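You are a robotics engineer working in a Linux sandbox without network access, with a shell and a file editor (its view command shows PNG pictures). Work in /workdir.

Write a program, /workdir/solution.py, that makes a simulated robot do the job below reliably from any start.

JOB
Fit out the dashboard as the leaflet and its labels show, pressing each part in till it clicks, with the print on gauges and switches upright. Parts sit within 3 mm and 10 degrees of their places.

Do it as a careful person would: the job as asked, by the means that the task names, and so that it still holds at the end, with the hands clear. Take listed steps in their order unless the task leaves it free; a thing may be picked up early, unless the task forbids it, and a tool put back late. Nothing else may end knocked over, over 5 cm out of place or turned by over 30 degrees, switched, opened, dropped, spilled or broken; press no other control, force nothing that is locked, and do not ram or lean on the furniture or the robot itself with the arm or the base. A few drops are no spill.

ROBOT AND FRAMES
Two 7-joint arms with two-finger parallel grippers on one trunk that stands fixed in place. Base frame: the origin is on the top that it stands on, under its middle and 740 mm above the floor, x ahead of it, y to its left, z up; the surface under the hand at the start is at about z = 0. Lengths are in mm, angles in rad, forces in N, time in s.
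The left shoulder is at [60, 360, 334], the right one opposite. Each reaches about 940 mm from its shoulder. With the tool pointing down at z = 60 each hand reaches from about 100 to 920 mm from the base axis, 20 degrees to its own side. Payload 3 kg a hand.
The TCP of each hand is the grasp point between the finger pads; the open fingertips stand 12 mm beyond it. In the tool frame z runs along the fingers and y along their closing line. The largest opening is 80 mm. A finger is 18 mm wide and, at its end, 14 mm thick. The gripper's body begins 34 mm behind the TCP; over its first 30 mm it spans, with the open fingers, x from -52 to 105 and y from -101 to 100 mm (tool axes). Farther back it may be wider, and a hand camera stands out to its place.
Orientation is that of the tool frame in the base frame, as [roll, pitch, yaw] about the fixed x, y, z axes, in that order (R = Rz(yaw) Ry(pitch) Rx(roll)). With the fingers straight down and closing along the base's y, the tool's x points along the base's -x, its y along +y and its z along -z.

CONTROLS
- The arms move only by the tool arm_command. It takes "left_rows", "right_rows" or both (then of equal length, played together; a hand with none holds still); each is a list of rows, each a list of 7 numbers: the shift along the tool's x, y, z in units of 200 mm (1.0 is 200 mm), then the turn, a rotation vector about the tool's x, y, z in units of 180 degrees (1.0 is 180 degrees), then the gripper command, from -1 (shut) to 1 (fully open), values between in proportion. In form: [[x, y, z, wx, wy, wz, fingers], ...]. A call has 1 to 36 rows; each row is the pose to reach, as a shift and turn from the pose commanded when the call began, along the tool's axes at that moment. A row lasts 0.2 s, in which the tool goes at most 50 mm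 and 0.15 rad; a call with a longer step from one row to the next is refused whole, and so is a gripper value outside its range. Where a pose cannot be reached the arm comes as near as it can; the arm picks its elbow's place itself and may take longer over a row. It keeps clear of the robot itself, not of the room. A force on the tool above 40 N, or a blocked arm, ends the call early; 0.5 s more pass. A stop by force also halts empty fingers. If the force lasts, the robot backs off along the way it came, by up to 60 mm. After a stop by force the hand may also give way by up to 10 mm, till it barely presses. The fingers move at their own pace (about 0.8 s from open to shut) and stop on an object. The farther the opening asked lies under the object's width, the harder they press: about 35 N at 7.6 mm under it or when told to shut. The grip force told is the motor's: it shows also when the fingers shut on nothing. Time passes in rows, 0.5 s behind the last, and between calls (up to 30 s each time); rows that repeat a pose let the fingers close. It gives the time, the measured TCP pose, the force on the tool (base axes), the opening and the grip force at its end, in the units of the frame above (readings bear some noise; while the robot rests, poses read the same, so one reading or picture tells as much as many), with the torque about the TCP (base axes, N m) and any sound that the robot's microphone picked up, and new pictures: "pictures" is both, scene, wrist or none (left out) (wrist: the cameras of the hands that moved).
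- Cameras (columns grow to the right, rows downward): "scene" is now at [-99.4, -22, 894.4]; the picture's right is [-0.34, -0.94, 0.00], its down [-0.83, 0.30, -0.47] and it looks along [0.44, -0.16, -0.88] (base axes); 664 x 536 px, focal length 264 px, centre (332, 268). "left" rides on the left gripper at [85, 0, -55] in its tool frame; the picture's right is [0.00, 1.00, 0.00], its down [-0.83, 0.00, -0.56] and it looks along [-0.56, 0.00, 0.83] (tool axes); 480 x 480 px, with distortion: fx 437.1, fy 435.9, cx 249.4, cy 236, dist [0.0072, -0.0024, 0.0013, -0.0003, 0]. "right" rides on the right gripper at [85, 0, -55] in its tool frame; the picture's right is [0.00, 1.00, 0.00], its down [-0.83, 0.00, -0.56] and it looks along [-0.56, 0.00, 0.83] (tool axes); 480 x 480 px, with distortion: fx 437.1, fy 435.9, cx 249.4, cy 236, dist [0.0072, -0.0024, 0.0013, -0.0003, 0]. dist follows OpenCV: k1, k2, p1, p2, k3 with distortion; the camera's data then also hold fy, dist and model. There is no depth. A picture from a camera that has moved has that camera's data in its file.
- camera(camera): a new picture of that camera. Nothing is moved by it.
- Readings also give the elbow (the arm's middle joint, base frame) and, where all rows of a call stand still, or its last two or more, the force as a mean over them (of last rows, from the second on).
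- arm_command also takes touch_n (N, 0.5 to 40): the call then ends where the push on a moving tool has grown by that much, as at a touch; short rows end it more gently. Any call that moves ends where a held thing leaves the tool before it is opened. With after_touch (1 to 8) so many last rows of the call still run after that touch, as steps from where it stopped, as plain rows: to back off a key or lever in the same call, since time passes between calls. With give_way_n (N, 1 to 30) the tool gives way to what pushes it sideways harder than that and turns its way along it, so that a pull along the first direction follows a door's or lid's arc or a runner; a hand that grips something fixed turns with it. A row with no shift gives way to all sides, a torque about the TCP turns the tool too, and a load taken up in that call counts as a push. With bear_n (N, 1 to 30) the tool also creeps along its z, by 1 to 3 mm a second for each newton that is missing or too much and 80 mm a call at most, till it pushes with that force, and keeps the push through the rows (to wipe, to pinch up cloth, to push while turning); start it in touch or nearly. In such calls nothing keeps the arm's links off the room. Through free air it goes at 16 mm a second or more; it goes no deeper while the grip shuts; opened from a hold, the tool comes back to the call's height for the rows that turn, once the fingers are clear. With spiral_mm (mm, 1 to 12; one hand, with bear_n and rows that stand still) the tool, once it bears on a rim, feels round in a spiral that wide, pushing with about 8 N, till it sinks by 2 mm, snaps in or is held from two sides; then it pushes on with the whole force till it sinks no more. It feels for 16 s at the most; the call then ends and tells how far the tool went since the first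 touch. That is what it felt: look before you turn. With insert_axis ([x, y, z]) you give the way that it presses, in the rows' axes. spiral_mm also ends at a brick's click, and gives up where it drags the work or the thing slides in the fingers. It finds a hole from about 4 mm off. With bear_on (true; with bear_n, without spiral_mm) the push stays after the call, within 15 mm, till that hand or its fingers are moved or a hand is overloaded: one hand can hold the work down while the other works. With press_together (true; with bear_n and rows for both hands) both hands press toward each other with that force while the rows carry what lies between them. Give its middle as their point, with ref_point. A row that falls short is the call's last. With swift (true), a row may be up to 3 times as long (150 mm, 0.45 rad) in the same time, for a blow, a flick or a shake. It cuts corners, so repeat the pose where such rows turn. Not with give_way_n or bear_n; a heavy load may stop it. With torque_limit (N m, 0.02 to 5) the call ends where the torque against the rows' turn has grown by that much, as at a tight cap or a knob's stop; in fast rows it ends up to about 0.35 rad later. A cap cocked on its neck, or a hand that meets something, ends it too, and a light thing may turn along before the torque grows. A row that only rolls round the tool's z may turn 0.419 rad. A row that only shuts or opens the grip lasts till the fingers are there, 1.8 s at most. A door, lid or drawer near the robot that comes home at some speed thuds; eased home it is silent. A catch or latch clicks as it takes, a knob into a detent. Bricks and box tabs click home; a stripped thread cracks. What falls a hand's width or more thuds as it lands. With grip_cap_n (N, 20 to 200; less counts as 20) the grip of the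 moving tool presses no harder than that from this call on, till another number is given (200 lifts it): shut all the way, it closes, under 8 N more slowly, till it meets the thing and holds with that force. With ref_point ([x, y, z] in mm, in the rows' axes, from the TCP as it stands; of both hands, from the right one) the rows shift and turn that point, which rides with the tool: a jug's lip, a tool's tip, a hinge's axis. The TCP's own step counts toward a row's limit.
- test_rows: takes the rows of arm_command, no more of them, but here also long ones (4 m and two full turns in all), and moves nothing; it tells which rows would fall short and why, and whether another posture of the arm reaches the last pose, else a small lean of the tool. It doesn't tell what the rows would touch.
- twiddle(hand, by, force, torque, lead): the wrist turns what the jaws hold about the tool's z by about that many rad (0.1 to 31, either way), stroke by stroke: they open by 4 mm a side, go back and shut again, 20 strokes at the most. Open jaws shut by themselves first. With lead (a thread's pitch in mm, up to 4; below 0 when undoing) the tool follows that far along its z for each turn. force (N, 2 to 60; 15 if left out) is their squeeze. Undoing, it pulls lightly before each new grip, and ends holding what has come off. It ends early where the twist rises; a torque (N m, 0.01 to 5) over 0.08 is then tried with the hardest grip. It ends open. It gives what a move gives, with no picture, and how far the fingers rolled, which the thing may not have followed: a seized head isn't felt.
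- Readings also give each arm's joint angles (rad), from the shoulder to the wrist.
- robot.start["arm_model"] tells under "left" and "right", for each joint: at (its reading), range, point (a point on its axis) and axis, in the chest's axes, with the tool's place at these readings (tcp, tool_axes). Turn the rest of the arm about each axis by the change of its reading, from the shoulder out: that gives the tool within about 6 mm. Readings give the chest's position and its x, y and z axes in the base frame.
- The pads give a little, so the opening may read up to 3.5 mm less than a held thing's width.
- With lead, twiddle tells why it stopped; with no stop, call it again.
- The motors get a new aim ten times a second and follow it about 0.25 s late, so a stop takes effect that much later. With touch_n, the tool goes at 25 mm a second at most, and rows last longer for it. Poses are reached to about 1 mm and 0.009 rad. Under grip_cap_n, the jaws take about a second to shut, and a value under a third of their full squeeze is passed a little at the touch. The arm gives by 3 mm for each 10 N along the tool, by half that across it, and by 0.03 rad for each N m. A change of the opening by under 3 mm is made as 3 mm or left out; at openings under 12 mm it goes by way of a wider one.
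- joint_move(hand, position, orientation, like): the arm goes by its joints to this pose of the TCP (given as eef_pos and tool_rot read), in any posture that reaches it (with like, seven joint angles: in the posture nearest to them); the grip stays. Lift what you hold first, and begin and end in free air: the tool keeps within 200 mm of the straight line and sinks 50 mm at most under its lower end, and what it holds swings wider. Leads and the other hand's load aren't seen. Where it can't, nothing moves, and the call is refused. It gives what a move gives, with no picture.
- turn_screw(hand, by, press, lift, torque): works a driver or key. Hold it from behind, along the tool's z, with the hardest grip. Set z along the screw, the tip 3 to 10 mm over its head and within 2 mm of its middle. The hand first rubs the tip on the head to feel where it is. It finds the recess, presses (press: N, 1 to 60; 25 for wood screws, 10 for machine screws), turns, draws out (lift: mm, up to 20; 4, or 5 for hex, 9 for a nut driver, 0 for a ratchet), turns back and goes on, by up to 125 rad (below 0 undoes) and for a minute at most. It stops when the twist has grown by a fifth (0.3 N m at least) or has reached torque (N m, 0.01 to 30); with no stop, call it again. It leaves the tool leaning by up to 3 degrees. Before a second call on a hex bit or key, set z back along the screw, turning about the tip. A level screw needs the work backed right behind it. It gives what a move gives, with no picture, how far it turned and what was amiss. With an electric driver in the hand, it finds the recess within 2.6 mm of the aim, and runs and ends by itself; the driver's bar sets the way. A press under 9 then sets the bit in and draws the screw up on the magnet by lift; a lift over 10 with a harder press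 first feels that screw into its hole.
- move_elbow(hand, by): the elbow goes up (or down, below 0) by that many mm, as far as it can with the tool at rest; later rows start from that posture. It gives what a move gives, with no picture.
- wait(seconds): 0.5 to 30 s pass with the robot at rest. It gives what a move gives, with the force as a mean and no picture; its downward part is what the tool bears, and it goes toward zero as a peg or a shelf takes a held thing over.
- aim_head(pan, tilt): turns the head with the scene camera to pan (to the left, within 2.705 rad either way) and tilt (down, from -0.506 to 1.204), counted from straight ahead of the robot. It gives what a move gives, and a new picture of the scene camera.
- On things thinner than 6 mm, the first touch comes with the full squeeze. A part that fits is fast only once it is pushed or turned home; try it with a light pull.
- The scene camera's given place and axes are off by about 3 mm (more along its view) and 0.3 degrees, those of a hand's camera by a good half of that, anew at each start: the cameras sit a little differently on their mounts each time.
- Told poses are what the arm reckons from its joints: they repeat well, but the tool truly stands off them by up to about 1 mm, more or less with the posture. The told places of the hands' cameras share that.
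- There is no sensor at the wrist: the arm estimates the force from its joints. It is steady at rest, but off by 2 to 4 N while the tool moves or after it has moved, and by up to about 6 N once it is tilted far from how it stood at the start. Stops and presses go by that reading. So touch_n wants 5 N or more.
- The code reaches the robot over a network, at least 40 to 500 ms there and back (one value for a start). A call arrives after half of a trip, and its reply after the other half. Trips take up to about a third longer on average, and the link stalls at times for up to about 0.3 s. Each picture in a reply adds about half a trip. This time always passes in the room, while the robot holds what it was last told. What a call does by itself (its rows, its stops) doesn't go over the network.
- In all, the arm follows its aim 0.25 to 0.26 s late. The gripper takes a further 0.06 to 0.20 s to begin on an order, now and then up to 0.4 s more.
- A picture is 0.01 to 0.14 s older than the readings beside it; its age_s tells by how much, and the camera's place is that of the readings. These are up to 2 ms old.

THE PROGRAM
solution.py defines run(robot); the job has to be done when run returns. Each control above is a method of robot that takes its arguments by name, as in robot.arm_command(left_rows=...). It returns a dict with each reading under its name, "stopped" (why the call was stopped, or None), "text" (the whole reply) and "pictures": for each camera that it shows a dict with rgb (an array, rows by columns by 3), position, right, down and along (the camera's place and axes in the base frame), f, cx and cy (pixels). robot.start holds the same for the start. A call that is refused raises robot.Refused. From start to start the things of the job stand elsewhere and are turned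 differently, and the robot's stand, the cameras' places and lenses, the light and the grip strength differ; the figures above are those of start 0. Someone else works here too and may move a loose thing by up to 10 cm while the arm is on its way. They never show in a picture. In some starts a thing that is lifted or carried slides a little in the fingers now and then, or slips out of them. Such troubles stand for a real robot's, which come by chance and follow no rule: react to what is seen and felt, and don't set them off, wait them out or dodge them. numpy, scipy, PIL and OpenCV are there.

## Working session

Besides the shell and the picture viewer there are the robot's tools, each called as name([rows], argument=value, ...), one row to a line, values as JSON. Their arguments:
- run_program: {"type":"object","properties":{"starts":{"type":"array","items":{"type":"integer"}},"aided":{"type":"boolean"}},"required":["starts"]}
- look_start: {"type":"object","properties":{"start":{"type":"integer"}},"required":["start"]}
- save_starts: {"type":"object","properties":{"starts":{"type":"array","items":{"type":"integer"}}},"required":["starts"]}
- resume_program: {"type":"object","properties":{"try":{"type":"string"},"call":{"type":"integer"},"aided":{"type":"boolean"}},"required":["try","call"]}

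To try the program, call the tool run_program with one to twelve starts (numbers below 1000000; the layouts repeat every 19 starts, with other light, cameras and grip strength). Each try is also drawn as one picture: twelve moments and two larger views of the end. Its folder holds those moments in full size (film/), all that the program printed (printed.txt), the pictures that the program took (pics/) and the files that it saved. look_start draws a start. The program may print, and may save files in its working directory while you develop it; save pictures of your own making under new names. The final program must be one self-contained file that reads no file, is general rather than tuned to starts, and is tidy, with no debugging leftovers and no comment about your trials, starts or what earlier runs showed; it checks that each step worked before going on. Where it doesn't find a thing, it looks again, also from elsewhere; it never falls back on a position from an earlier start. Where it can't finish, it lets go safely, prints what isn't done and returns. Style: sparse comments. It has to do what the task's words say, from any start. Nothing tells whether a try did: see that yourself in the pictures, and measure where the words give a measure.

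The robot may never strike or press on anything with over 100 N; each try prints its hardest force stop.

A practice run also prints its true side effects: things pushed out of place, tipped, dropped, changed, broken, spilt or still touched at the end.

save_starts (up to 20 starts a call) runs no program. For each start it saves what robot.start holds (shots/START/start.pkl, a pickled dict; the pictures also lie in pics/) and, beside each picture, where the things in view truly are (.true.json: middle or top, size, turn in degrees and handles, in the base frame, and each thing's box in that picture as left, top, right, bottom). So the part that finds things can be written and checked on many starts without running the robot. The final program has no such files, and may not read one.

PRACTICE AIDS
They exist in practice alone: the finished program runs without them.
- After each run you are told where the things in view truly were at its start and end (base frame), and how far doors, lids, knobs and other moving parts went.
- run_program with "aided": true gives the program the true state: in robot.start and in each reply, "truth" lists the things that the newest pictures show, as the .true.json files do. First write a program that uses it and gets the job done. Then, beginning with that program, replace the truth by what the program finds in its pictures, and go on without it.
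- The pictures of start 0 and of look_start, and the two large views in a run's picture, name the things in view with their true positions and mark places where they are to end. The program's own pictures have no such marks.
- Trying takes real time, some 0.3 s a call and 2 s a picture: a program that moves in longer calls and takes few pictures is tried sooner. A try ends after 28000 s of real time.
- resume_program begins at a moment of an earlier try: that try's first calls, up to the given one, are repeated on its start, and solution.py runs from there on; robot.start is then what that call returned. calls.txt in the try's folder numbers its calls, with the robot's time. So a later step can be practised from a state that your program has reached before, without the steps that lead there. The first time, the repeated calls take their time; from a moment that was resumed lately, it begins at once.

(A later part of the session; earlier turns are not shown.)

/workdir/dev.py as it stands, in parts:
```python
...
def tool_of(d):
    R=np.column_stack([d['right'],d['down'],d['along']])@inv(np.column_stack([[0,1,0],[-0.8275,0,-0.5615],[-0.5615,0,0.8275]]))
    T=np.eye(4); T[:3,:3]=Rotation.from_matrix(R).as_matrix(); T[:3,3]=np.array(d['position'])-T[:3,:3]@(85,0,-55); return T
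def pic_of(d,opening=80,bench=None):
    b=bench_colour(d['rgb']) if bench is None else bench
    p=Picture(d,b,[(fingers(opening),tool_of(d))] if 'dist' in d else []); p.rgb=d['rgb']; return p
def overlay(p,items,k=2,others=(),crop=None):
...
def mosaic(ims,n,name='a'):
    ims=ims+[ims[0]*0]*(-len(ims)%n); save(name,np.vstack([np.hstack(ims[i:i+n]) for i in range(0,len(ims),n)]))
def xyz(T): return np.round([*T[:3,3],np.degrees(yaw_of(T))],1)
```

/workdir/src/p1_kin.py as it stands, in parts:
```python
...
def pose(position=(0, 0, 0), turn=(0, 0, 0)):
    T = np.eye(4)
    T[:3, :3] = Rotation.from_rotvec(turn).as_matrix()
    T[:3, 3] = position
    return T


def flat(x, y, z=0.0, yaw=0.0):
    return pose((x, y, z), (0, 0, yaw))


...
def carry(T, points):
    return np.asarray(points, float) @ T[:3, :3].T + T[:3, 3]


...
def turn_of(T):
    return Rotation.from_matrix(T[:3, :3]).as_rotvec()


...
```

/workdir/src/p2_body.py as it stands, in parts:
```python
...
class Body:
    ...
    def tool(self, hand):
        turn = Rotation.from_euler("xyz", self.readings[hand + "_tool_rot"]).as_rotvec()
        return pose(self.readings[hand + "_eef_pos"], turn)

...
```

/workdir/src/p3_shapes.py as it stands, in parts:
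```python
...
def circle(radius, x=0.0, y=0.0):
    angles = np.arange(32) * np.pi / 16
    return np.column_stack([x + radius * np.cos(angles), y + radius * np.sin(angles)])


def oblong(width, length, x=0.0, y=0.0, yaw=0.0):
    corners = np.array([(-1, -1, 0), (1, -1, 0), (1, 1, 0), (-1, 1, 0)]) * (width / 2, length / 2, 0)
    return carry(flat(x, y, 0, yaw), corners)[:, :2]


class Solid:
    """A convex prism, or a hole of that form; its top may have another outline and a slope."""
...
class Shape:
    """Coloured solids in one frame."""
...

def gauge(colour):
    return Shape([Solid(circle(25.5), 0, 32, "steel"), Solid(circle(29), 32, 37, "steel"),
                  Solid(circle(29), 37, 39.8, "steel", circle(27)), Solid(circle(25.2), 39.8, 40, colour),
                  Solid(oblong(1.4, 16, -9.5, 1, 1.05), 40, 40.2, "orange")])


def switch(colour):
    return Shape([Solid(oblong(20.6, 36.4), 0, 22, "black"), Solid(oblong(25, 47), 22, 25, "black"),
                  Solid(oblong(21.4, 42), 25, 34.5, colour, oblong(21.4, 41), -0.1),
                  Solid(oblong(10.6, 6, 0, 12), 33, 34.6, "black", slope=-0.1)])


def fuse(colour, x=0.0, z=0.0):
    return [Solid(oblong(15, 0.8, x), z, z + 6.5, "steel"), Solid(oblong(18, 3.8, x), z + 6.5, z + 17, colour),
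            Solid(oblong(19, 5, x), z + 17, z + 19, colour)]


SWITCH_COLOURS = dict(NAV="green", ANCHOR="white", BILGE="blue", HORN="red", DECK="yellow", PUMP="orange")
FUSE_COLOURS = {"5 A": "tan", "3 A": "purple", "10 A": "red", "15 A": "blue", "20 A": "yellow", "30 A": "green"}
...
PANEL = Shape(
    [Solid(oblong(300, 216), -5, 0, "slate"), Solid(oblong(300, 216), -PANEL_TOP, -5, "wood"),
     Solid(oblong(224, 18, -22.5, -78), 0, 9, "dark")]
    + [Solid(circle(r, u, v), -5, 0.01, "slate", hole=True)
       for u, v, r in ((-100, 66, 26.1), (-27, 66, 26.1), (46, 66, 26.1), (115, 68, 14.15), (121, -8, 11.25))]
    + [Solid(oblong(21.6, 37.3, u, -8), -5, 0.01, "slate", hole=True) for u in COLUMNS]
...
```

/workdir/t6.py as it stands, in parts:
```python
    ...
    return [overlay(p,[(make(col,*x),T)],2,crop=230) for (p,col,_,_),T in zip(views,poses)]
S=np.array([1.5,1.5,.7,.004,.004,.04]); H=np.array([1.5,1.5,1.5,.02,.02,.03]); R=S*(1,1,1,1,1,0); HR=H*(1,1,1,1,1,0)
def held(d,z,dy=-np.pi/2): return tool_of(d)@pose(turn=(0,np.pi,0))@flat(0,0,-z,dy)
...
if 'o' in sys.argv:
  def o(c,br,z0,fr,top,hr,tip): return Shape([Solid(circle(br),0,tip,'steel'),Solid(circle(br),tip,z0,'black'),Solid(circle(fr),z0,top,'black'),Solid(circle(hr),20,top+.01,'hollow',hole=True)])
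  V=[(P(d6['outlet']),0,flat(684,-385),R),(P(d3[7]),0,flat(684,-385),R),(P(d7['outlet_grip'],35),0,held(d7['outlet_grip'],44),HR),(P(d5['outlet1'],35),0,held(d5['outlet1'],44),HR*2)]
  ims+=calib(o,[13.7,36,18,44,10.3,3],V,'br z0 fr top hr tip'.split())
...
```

View /workdir/v/b.png

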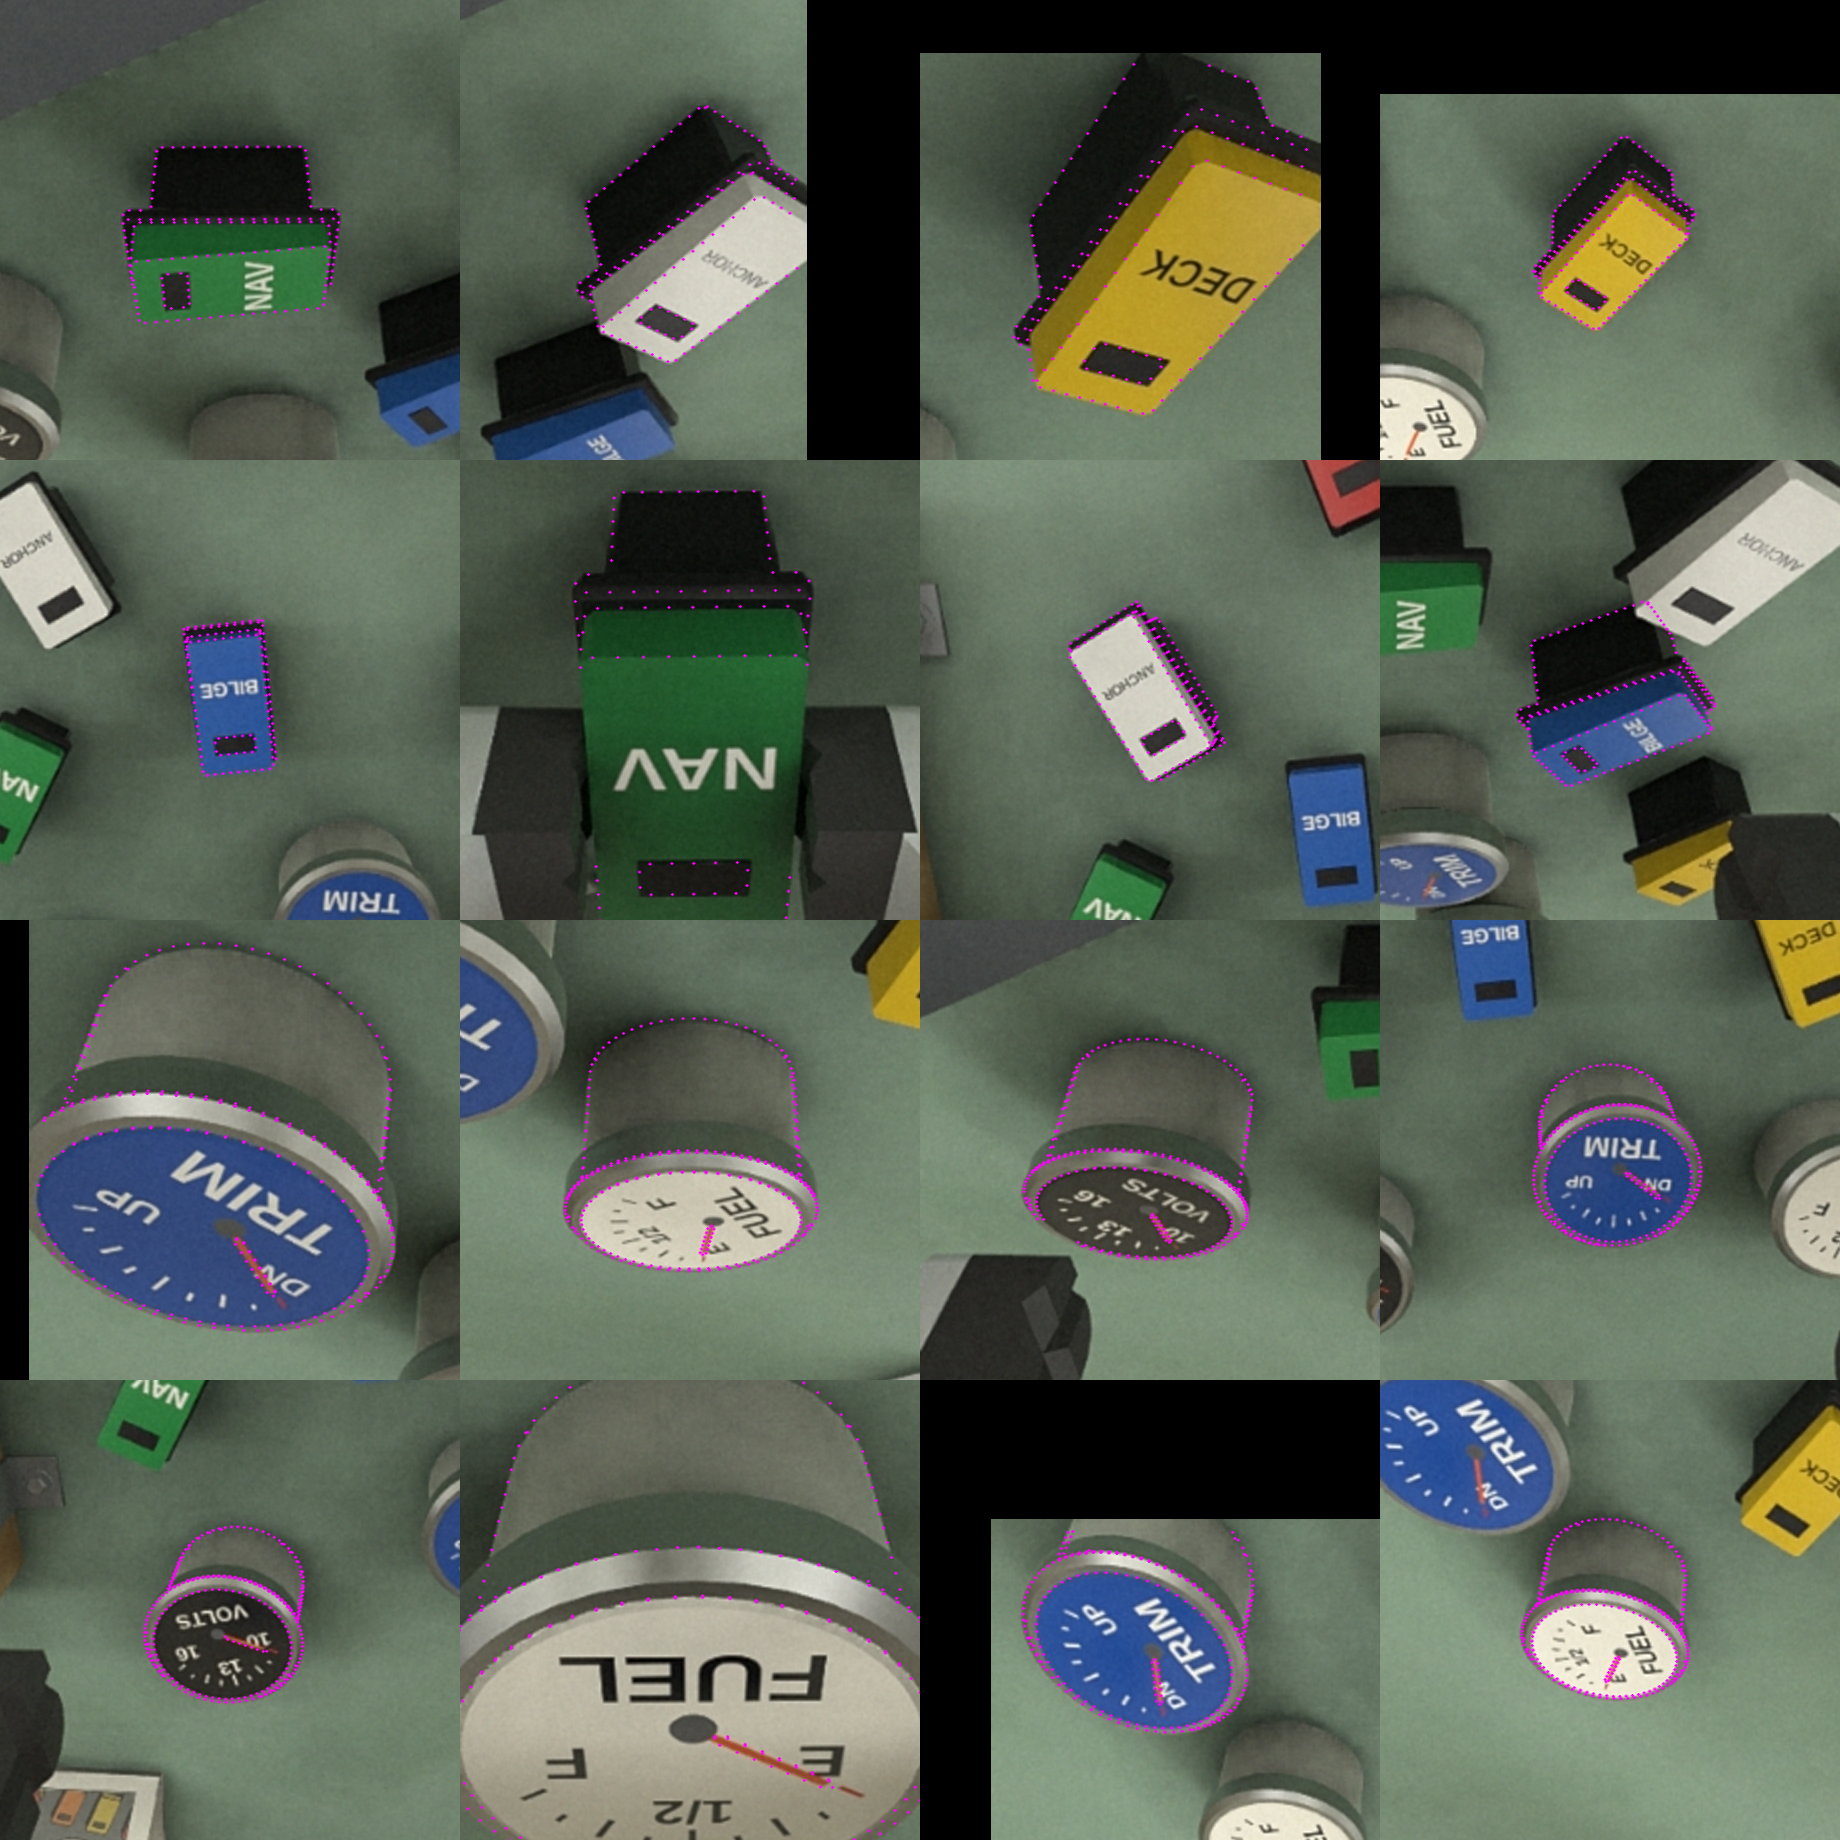

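View /workdir/v/a.png

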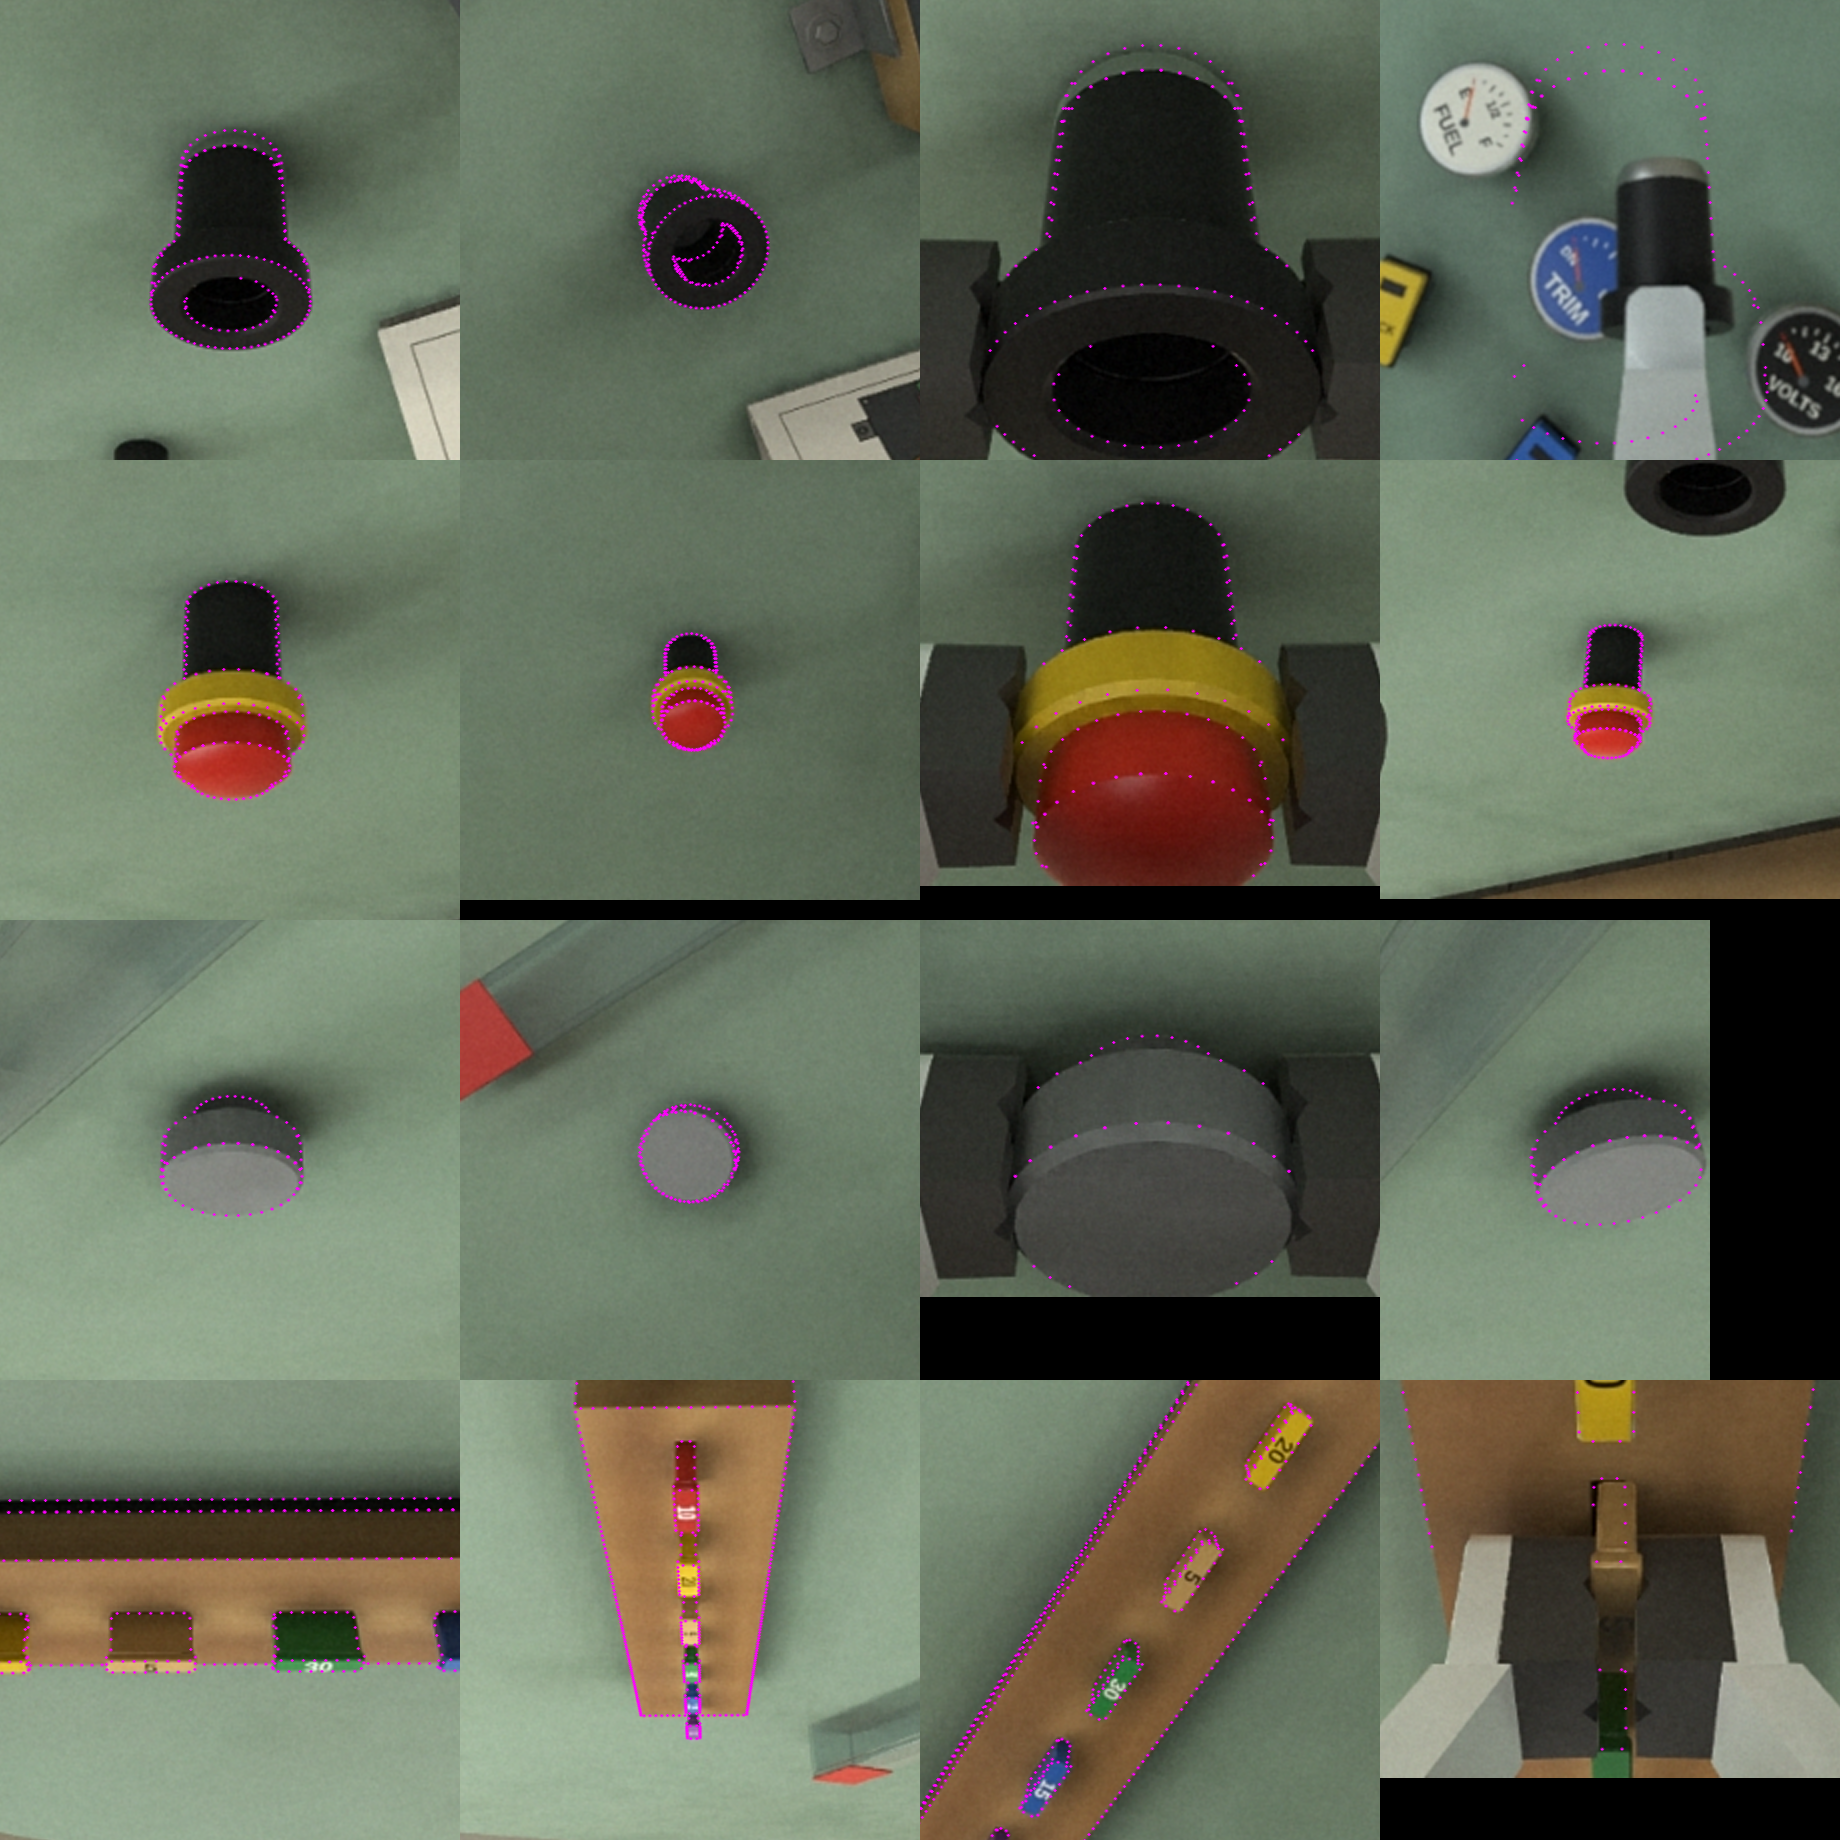

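```bash
cd /workdir && sed -i "s/S=np.array(\[1.5,1.5,.7,/S=np.array([1.5,1.5,.05,/; s/,(P(d5\['outlet1'\],35),0,held(d5\['outlet1'\],44),HR\*2)//; s/Solid(circle(br),0,tip,'steel')/Solid(circle(br),0,tip,'glass')/" t6.py && python t6.py o f sw 2>&1 | grep -v Warn; grep -h "grip \[" runs/007_start0/printed.txt | cut -c1-100 | head -30; python - <<'EOF'
import json,glob
seen=set()
for f in glob.glob('/workdir/shots/*/pics/*.true.json'):
    for t in json.load(open(f)).get('things',[]):
        k=(t['name'],tuple(t.get('size',())))
        if k not in seen: seen.add(k); print(k)
EOF
```

```text
0.798 {'bw': 19.48, 'bl': 35.15, 'tw': 18.1, 'tl': 36.65, 'f0': 22.62, 'f1': 25.37, 'fw': 24.38, 'fl': 47.13, 'rw': 22.4, 'rl': 42.38, 'h': 34.38, 'sl': 2.0, 'ww': 12.5, 'wl': 5.5, 'wy': 12.12, 'ry': -0.13, 'r0': -0.12}
[[310.9, -126.1, 0.0, -72.8], [244.8, -165.7, 0.0, -16.0], [167.6, -28.8, -0.0, -20.5], [165.4, -24.3, 0.0, -20.3], [236.0, -98.6, 0.0, -39.0], [310.3, -129.7, -0.4, -73.5], [245.2, -168.1, 0.0, -16.0], [235.1, -94.5, 0.0, -39.5]]
0.718 {'br': 13.06, 'z0': 35.5, 'fr': 17.88, 'top': 43.51, 'hr': 10.42, 'tip': 5.33}
[[683.9, -385.4, -0.0, 0.0], [683.2, -384.8, -0.0, -0.0], [685.8, -382.3, 2.9, -70.2]]
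0.695 {'br': 10.7, 'z0': 26.12, 'cr': 15.4, 'z1': 33.88, 'rr': 12.0, 'z2': 40.88, 'top': 44.0, 'r2': 8.0}
[[847.0, -393.4, -0.0, 0.0], [845.3, -393.4, -0.0, -0.0], [848.7, -391.6, 3.2, -70.2], [848.1, -394.6, -0.0, 0.0]]
0.798 {'pr': 8.93, 'z0': 8.0, 'hr': 15.95, 'z1': 16.75, 'top': 18.25, 'r2': 14.95}
[[732.2, -511.6, 0.0, 0.0], [730.9, -510.8, 0.0, 0.0], [735.1, -509.3, 2.2, -70.2], [731.2, -511.5, 0.0, 0.0]]
0.856 {'L': 221.88, 'W': 44.0, 'rb': 3.24, 'h': 15.5, 'bw': 17.25, 'bt': 3.55, 'z0': 26.12, 'lw': 19.0, 'lt': 5.0, 'top': 28.0, '_pitch': 36.0}
[[522.8, -617.9, -0.0, -11.7], [523.7, -620.2, 0.0, -12.0], [523.0, -618.6, 0.0, -11.9], [522.8, -618.0, -0.1, -11.9]]
12.9 r grip [213.0, 57.3, 37.8] [3.136, 0.0, -2.651] F [-0.2, 0.6, 1.4] o 57.2 35.1 
33.2 r grip [423.8, -184.1, 57.5] [3.142, 0.002, -2.326] F [0.1, -0.5, 0.3] o 70.2 0.0 
37.1 r grip [425.6, -183.1, 100.4] [3.142, 0.002, -2.326] F [0.6, 1.0, -0.3] o 0.0 26.8 
52.2 r grip [310.3, -129.1, 36.7] [3.136, 0.0, -2.845] F [-0.3, 0.4, 0.8] o 23.8 34.7 
67.3 r grip [358.6, -221.3, 60.9] [3.137, -0.002, -2.361] F [-1.2, 1.2, 1.7] o 33.8 0.1 
71.5 r grip [358.1, -221.5, 102.5] [3.135, 0.0, -2.361] F [0.6, 0.2, -1.8] o 0.0 26.9 
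88.0 r grip [506.8, -613.8, 31.2] [-3.141, -0.007, 2.932] F [1.4, -0.3, 1.8] o 4.2 34.8 
102.5 r grip [310.6, -270.6, 71.5] [-3.131, -0.002, 2.352] F [-0.8, 1.3, 0.8] o 20.2 0.0 
105.9 r grip [308.5, -270.8, 111.1] [-3.131, -0.002, 2.352] F [0.4, 1.2, 0.2] o 0.0 27.2 
122.9 r grip [683.2, -382.3, 43.5] [-3.142, -0.002, -2.794] F [-0.8, -0.6, 0.6] o 35.0 35.0 
141.1 r grip [577.7, -334.3, 60.1] [-3.14, 0.004, -2.356] F [0.0, 0.7, -0.5] o 50.1 0.1 
144.8 r grip [577.7, -334.5, 98.0] [-3.14, 0.004, -2.356] F [-1.7, 1.1, -0.9] o 0.0 23.8 
160.5 r grip [846.3, -391.9, 36.3] [-3.142, -0.003, -2.794] F [-0.8, 0.4, 1.0] o 29.2 34.7 
179.2 r grip [528.4, -392.6, 59.9] [-3.14, 0.003, -2.354] F [-1.3, 0.2, 1.1] o 45.2 0.0 
183.0 r grip [528.6, -391.5, 107.7] [-3.14, 0.003, -2.354] F [0.5, -0.1, -0.4] o 0.0 27.7 
198.7 r grip [731.8, -510.2, 16.4] [3.14, 0.0, -2.796] F [-0.4, 0.8, -0.2] o 29.4 34.1 
216.3 r grip [577.3, -336.5, 69.7] [-3.138, 0.012, -2.334] F [-0.4, 0.1, 0.1] o 44.7 0.1 
220.1 r grip [579.1, -334.7, 109.0] [-3.138, 0.012, -2.335] F [0.4, 1.4, -1.6] o 0.0 25.4 
236.6 r grip [638.2, -515.7, 24.4] [-3.138, 0.005, 2.44] F [0.7, 0.6, 1.4] o 25.0 34.6 
252.8 r grip [377.9, -338.1, 68.5] [3.14, 0.024, 2.36] F [-0.2, 1.2, 1.0] o 39.9 0.1 
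256.6 r grip [378.2, -339.6, 118.0] [3.14, 0.024, 2.36] F [0.4, 2.3, -0.4] o 0.0 26.9 
('fuel gauge', (58.0, 58.0, 40.0))
('volt gauge', (58.0, 58.0, 40.0))
('trim gauge', (58.0, 58.0, 40.0))
('rocker switch', (25.0, 47.0, 36.0))
('blade fuse', (19.0, 5.0, 19.0))
('fuse cover', (231.0, 25.0, 26.0))
('power outlet', (36.0, 36.0, 44.0))
('outlet cap', (32.0, 31.0, 18.0))
('stop button', (31.0, 30.0, 44.0))
('panel leaflet', (420.0, 193.0, 265.0))
('fuse stand', (222.0, 44.0, 16.0))
```

```bash
cd /workdir && cat > t7.py <<'EOF'
from dev import *
d7=pickle.load(open('runs/007_start0/shots.pkl','rb'))
for k in d7:
    if k.endswith(('grip','over')): T=tool_of(d7[k]); print(k,xyz(T),np.round(T[:3,2],3).tolist())
EOF
python t7.py
```

```text
gauge_grip [ 213.8   57.1   37.4 -152. ] [-0.002, 0.007, -1.0]
gauge_over [ 425.6 -183.5  103.9 -135.2] [-0.002, 0.004, -1.0]
switch_grip [ 310.7 -129.3   36.4 -163.1] [-0.002, 0.007, -1.0]
switch_over [ 359.3 -220.6  101.6 -134.9] [0.002, 0.005, -1.0]
fuse_grip [ 507.4 -614.2   30.8  167.9] [-0.006, 0.002, -1.0]
fuse_over [ 308.6 -270.    94.4  134.8] [-0.0, 0.002, -1.0]
outlet_grip [ 684.1 -382.7   43.1 -160.2] [-0.001, 0.001, -1.0]
outlet_over [ 578.8 -334.1  109.5 -135. ] [0.001, 0.01, -1.0]
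stop_grip [ 846.7 -392.2   35.7 -160.1] [-0.004, 0.0, -1.0]
stop_over [ 529.1 -392.1  100.8 -135.2] [-0.0, 0.004, -1.0]
cap_grip [ 732.5 -510.2   16.1 -160.2] [-0.001, 0.003, -1.0]
cap_over [ 579.1 -333.1   90.8 -134.9] [-0.001, 0.005, -1.0]
cover_grip [ 638.4 -515.7   24.   139.7] [0.003, -0.005, -1.0]
cover_over [ 378.3 -338.9   97.6  134.8] [-0.001, 0.0, -1.0]
```

```bash
cd /workdir && python - <<'EOF'
s=open('src/p3_shapes.py').read()
a=s.index('def gauge'); b=s.index('SWITCH_COLOURS =')
s=s[:a]+'''def gauge(colour):
    return Shape([Solid(circle(25.7), 0, 31, "steel"), Solid(circle(29), 31, 37.5, "glass"),
                  Solid(circle(29), 37.5, 39.8, "steel", circle(27)), Solid(circle(25.2), 39.8, 40, colour),
                  Solid(oblong(1.4, 16, -8.8, 0.8, 0.95), 40, 40.2, "orange")])


def switch(colour):
    return Shape([Solid(oblong(19.4, 35.4), 0, 22.5, "black"), Solid(oblong(24.4, 47), 22.5, 25.3, "black"),
                  Solid(oblong(22.3, 42.3), 25.3, 34.4, colour, slope=0.1),
                  Solid(oblong(12.5, 5.5, 0, 12.1), 34.4, 34.5, "black", slope=0.1)])


def fuse(colour, x=0.0, z=0.0):
    return [Solid(oblong(14.5, 0.8, x), z, z + 6.3, "steel"), Solid(oblong(17.3, 3.6, x), z + 6.3, z + 16.8, colour),
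            Solid(oblong(19, 5, x), z + 16.8, z + 18.7, colour)]


'''+s[b:]
a=s.index('STAND = '); 
s=s[:a]+'''STAND = [Solid(oblong(222, 44), 0, 3.2, "black"), Solid(oblong(222, 44), 3.2, 15.7, "wood")]
STAND_SLOTS, STAND_FLOOR = 36.0 * np.arange(6) - 90, 9.4
LEAFLET = Shape([Solid(oblong(420, 4), 0, 265, "paper", oblong(420, 4, 0, 135))], 8)
COVER = Shape([Solid(oblong(231, 25), 0, 25.8, "glass")]
              + [Solid(oblong(25, 25, x), 25.8, 26, "red") for x in (-103, 103)])
OUTLET = Shape([Solid(circle(13.1), 0, 5.4, "glass"), Solid(circle(13.3), 5.4, 35.6, "black"),
                Solid(circle(17.9), 35.6, 43.6, "black"), Solid(circle(10.4), 20, 43.61, "hollow", hole=True)])
STOP = Shape([Solid(circle(10.7), 0, 26, "black"), Solid(circle(15.4), 26, 33.9, "yellow"),
              Solid(circle(12), 33.9, 40.9, "red"), Solid(circle(12), 40.9, 44, "red", circle(8))])
CAP = Shape([Solid(circle(9), 0, 8, "grey"), Solid(circle(15.9), 8, 16.7, "grey"),
             Solid(circle(15.9), 16.7, 18.2, "grey", circle(14.9))])
'''
open('src/p3_shapes.py','w').write(s)
s=open('dev.py').read().replace('-0.8275,0,-0.5615],[-0.5615,0,0.8275','-0.8307,0,-0.5567],[-0.5567,0,0.8307')
open('dev.py','w').write(s)
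EOF
cat > t7.py <<'EOF'
from dev import *
d7=pickle.load(open('runs/007_start0/shots.pkl','rb')); B=np.array([97,112,93.])
P0=flat(449.1,-300.6,46,np.radians(-45.15)); ims=[]
for k,sh,z,o,dy,uv,end in [('gauge',gauge('white'),37.8,57,-90,(-100,66),(423.7,-184.1)),('switch',switch('green'),36.7,23,-90,(-120,-8),(358.6,-221.3)),('fuse',Shape(fuse('tan'),1.2),21.8,4,0,(-120,-78),(310.6,-270.6)),('outlet',OUTLET,43.5,35,0,(115,68),(577.7,-334.3)),('stop',STOP,36.3,29,0,(121,-8),(528.4,-392.6)),('cap',CAP,16.4,29,0,(115,68),(577.3,-336.5))]:
  for w in ('_grip','_over'):
    d=d7[k+w]; p=pic_of(d,o,B); tool=tool_of(d); T=tool@pose(turn=(0,np.pi,0))@flat(0,0,-z,np.radians(dy))
    oth=[(PANEL,P0)] if w=='_over' else []
    t=time.time(); T1,q=p.fit(sh,T,np.array([3,1,3,.01,.06,.03*(k in('gauge','switch','fuse'))]),oth,tool)
    rel=inv(tool)@T1@inv(T)@tool; print(k+w,'q %.2f'%q,'shift',rel[:3,3],np.degrees(turn_of(rel)),'foot',carry(inv(tool),T1[:3,3]),end=' ')
    it=[(sh,T1)]
    if oth:
        P1,q=p.fit(PANEL,P0,np.array([2,2,1,.004,.004,.008]),[(sh,T1)],tool); hole=carry(P1,(*uv,0))
        print('panel q %.2f'%q,hole-carry(P0,(*uv,0)),'aim-end',tool[:2,3]+hole[:2]-T1[:2,3]-end,'%.2fs'%(time.time()-t),end='')
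        im=overlay(p,[(PANEL,P1)],1,it); p.rgb=im
    ims.append(overlay(p,it,1,oth)); print()
mosaic(ims,4)
EOF
python t7.py
```

```text
gauge_grip q 0.80 shift [-0.2  0.2  1.8] [ 0.4  0.7 -0.5] foot [ 0.3 -0.1 39.6] 
gauge_over q 0.77 shift [-0.5  0.2  2. ] [ 0.3  0.4 -0.8] foot [-0.3  0.  39.8] panel q 0.54 [ 0.  -0.6 -1.3] aim-end [ 1.4 -0.2] 0.10s
switch_grip q 0.83 shift [-0.   0.2  1.5] [0.2 0.6 0. ] foot [ 0.3  0.1 38.2] 
switch_over q 0.85 shift [0.6 0.3 1.1] [ 0.6  1.4 -0.3] foot [ 1.4 -0.1 37.8] panel q 0.71 [ 0.3 -0.3 -1.1] aim-end [1.2 0.5] 0.09s
fuse_grip q 0.39 shift [ 2.1 -0.6  1.2] [ 0.2  0.  -0.3] foot [ 2.1 -0.7 23. ] 
fuse_over q 0.65 shift [ 7.5  0.  -4.3] [ 0.  -1.4  0.2] foot [ 7.   0.  17.5] panel q 0.66 [ 1.   0.4 -0.8] aim-end [ 4.4 -4.5] 0.09s
outlet_grip q 0.71 shift [-1.1  0.2 -2.1] [ 0.4 -0.4 -0. ] foot [-1.3 -0.1 41.4] 
outlet_over q 0.72 shift [-1.3  0.2 -1.9] [ 0.3 -0.3 -0. ] foot [-1.5  0.  41.6] panel q 0.53 [1.5 0.7 1.1] aim-end [ 0.9 -0.8] 0.09s
stop_grip q 0.78 shift [-1.6  0.2 -2.3] [ 0.4 -0.8  0. ] foot [-2.1 -0.  34. ] 
stop_over q 0.74 shift [-1.4  0.2 -2.5] [ 0.3 -1.  -0. ] foot [-2.   0.  33.8] panel q 0.68 [1.6 0.7 0.9] aim-end [ 0.4 -0.4] 0.10s
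cap_grip q 0.96 shift [-2.7  0.2 -1.3] [0.6 0.8 0. ] foot [-2.5  0.  15.1] 
cap_over q 0.71 shift [-4.3  0.3 -0.1] [ 0.5  0.5 -0. ] foot [-4.2  0.1 16.3] panel q 0.34 [1.7 0.9 1.2] aim-end [-0.1  0. ] 0.07s
```

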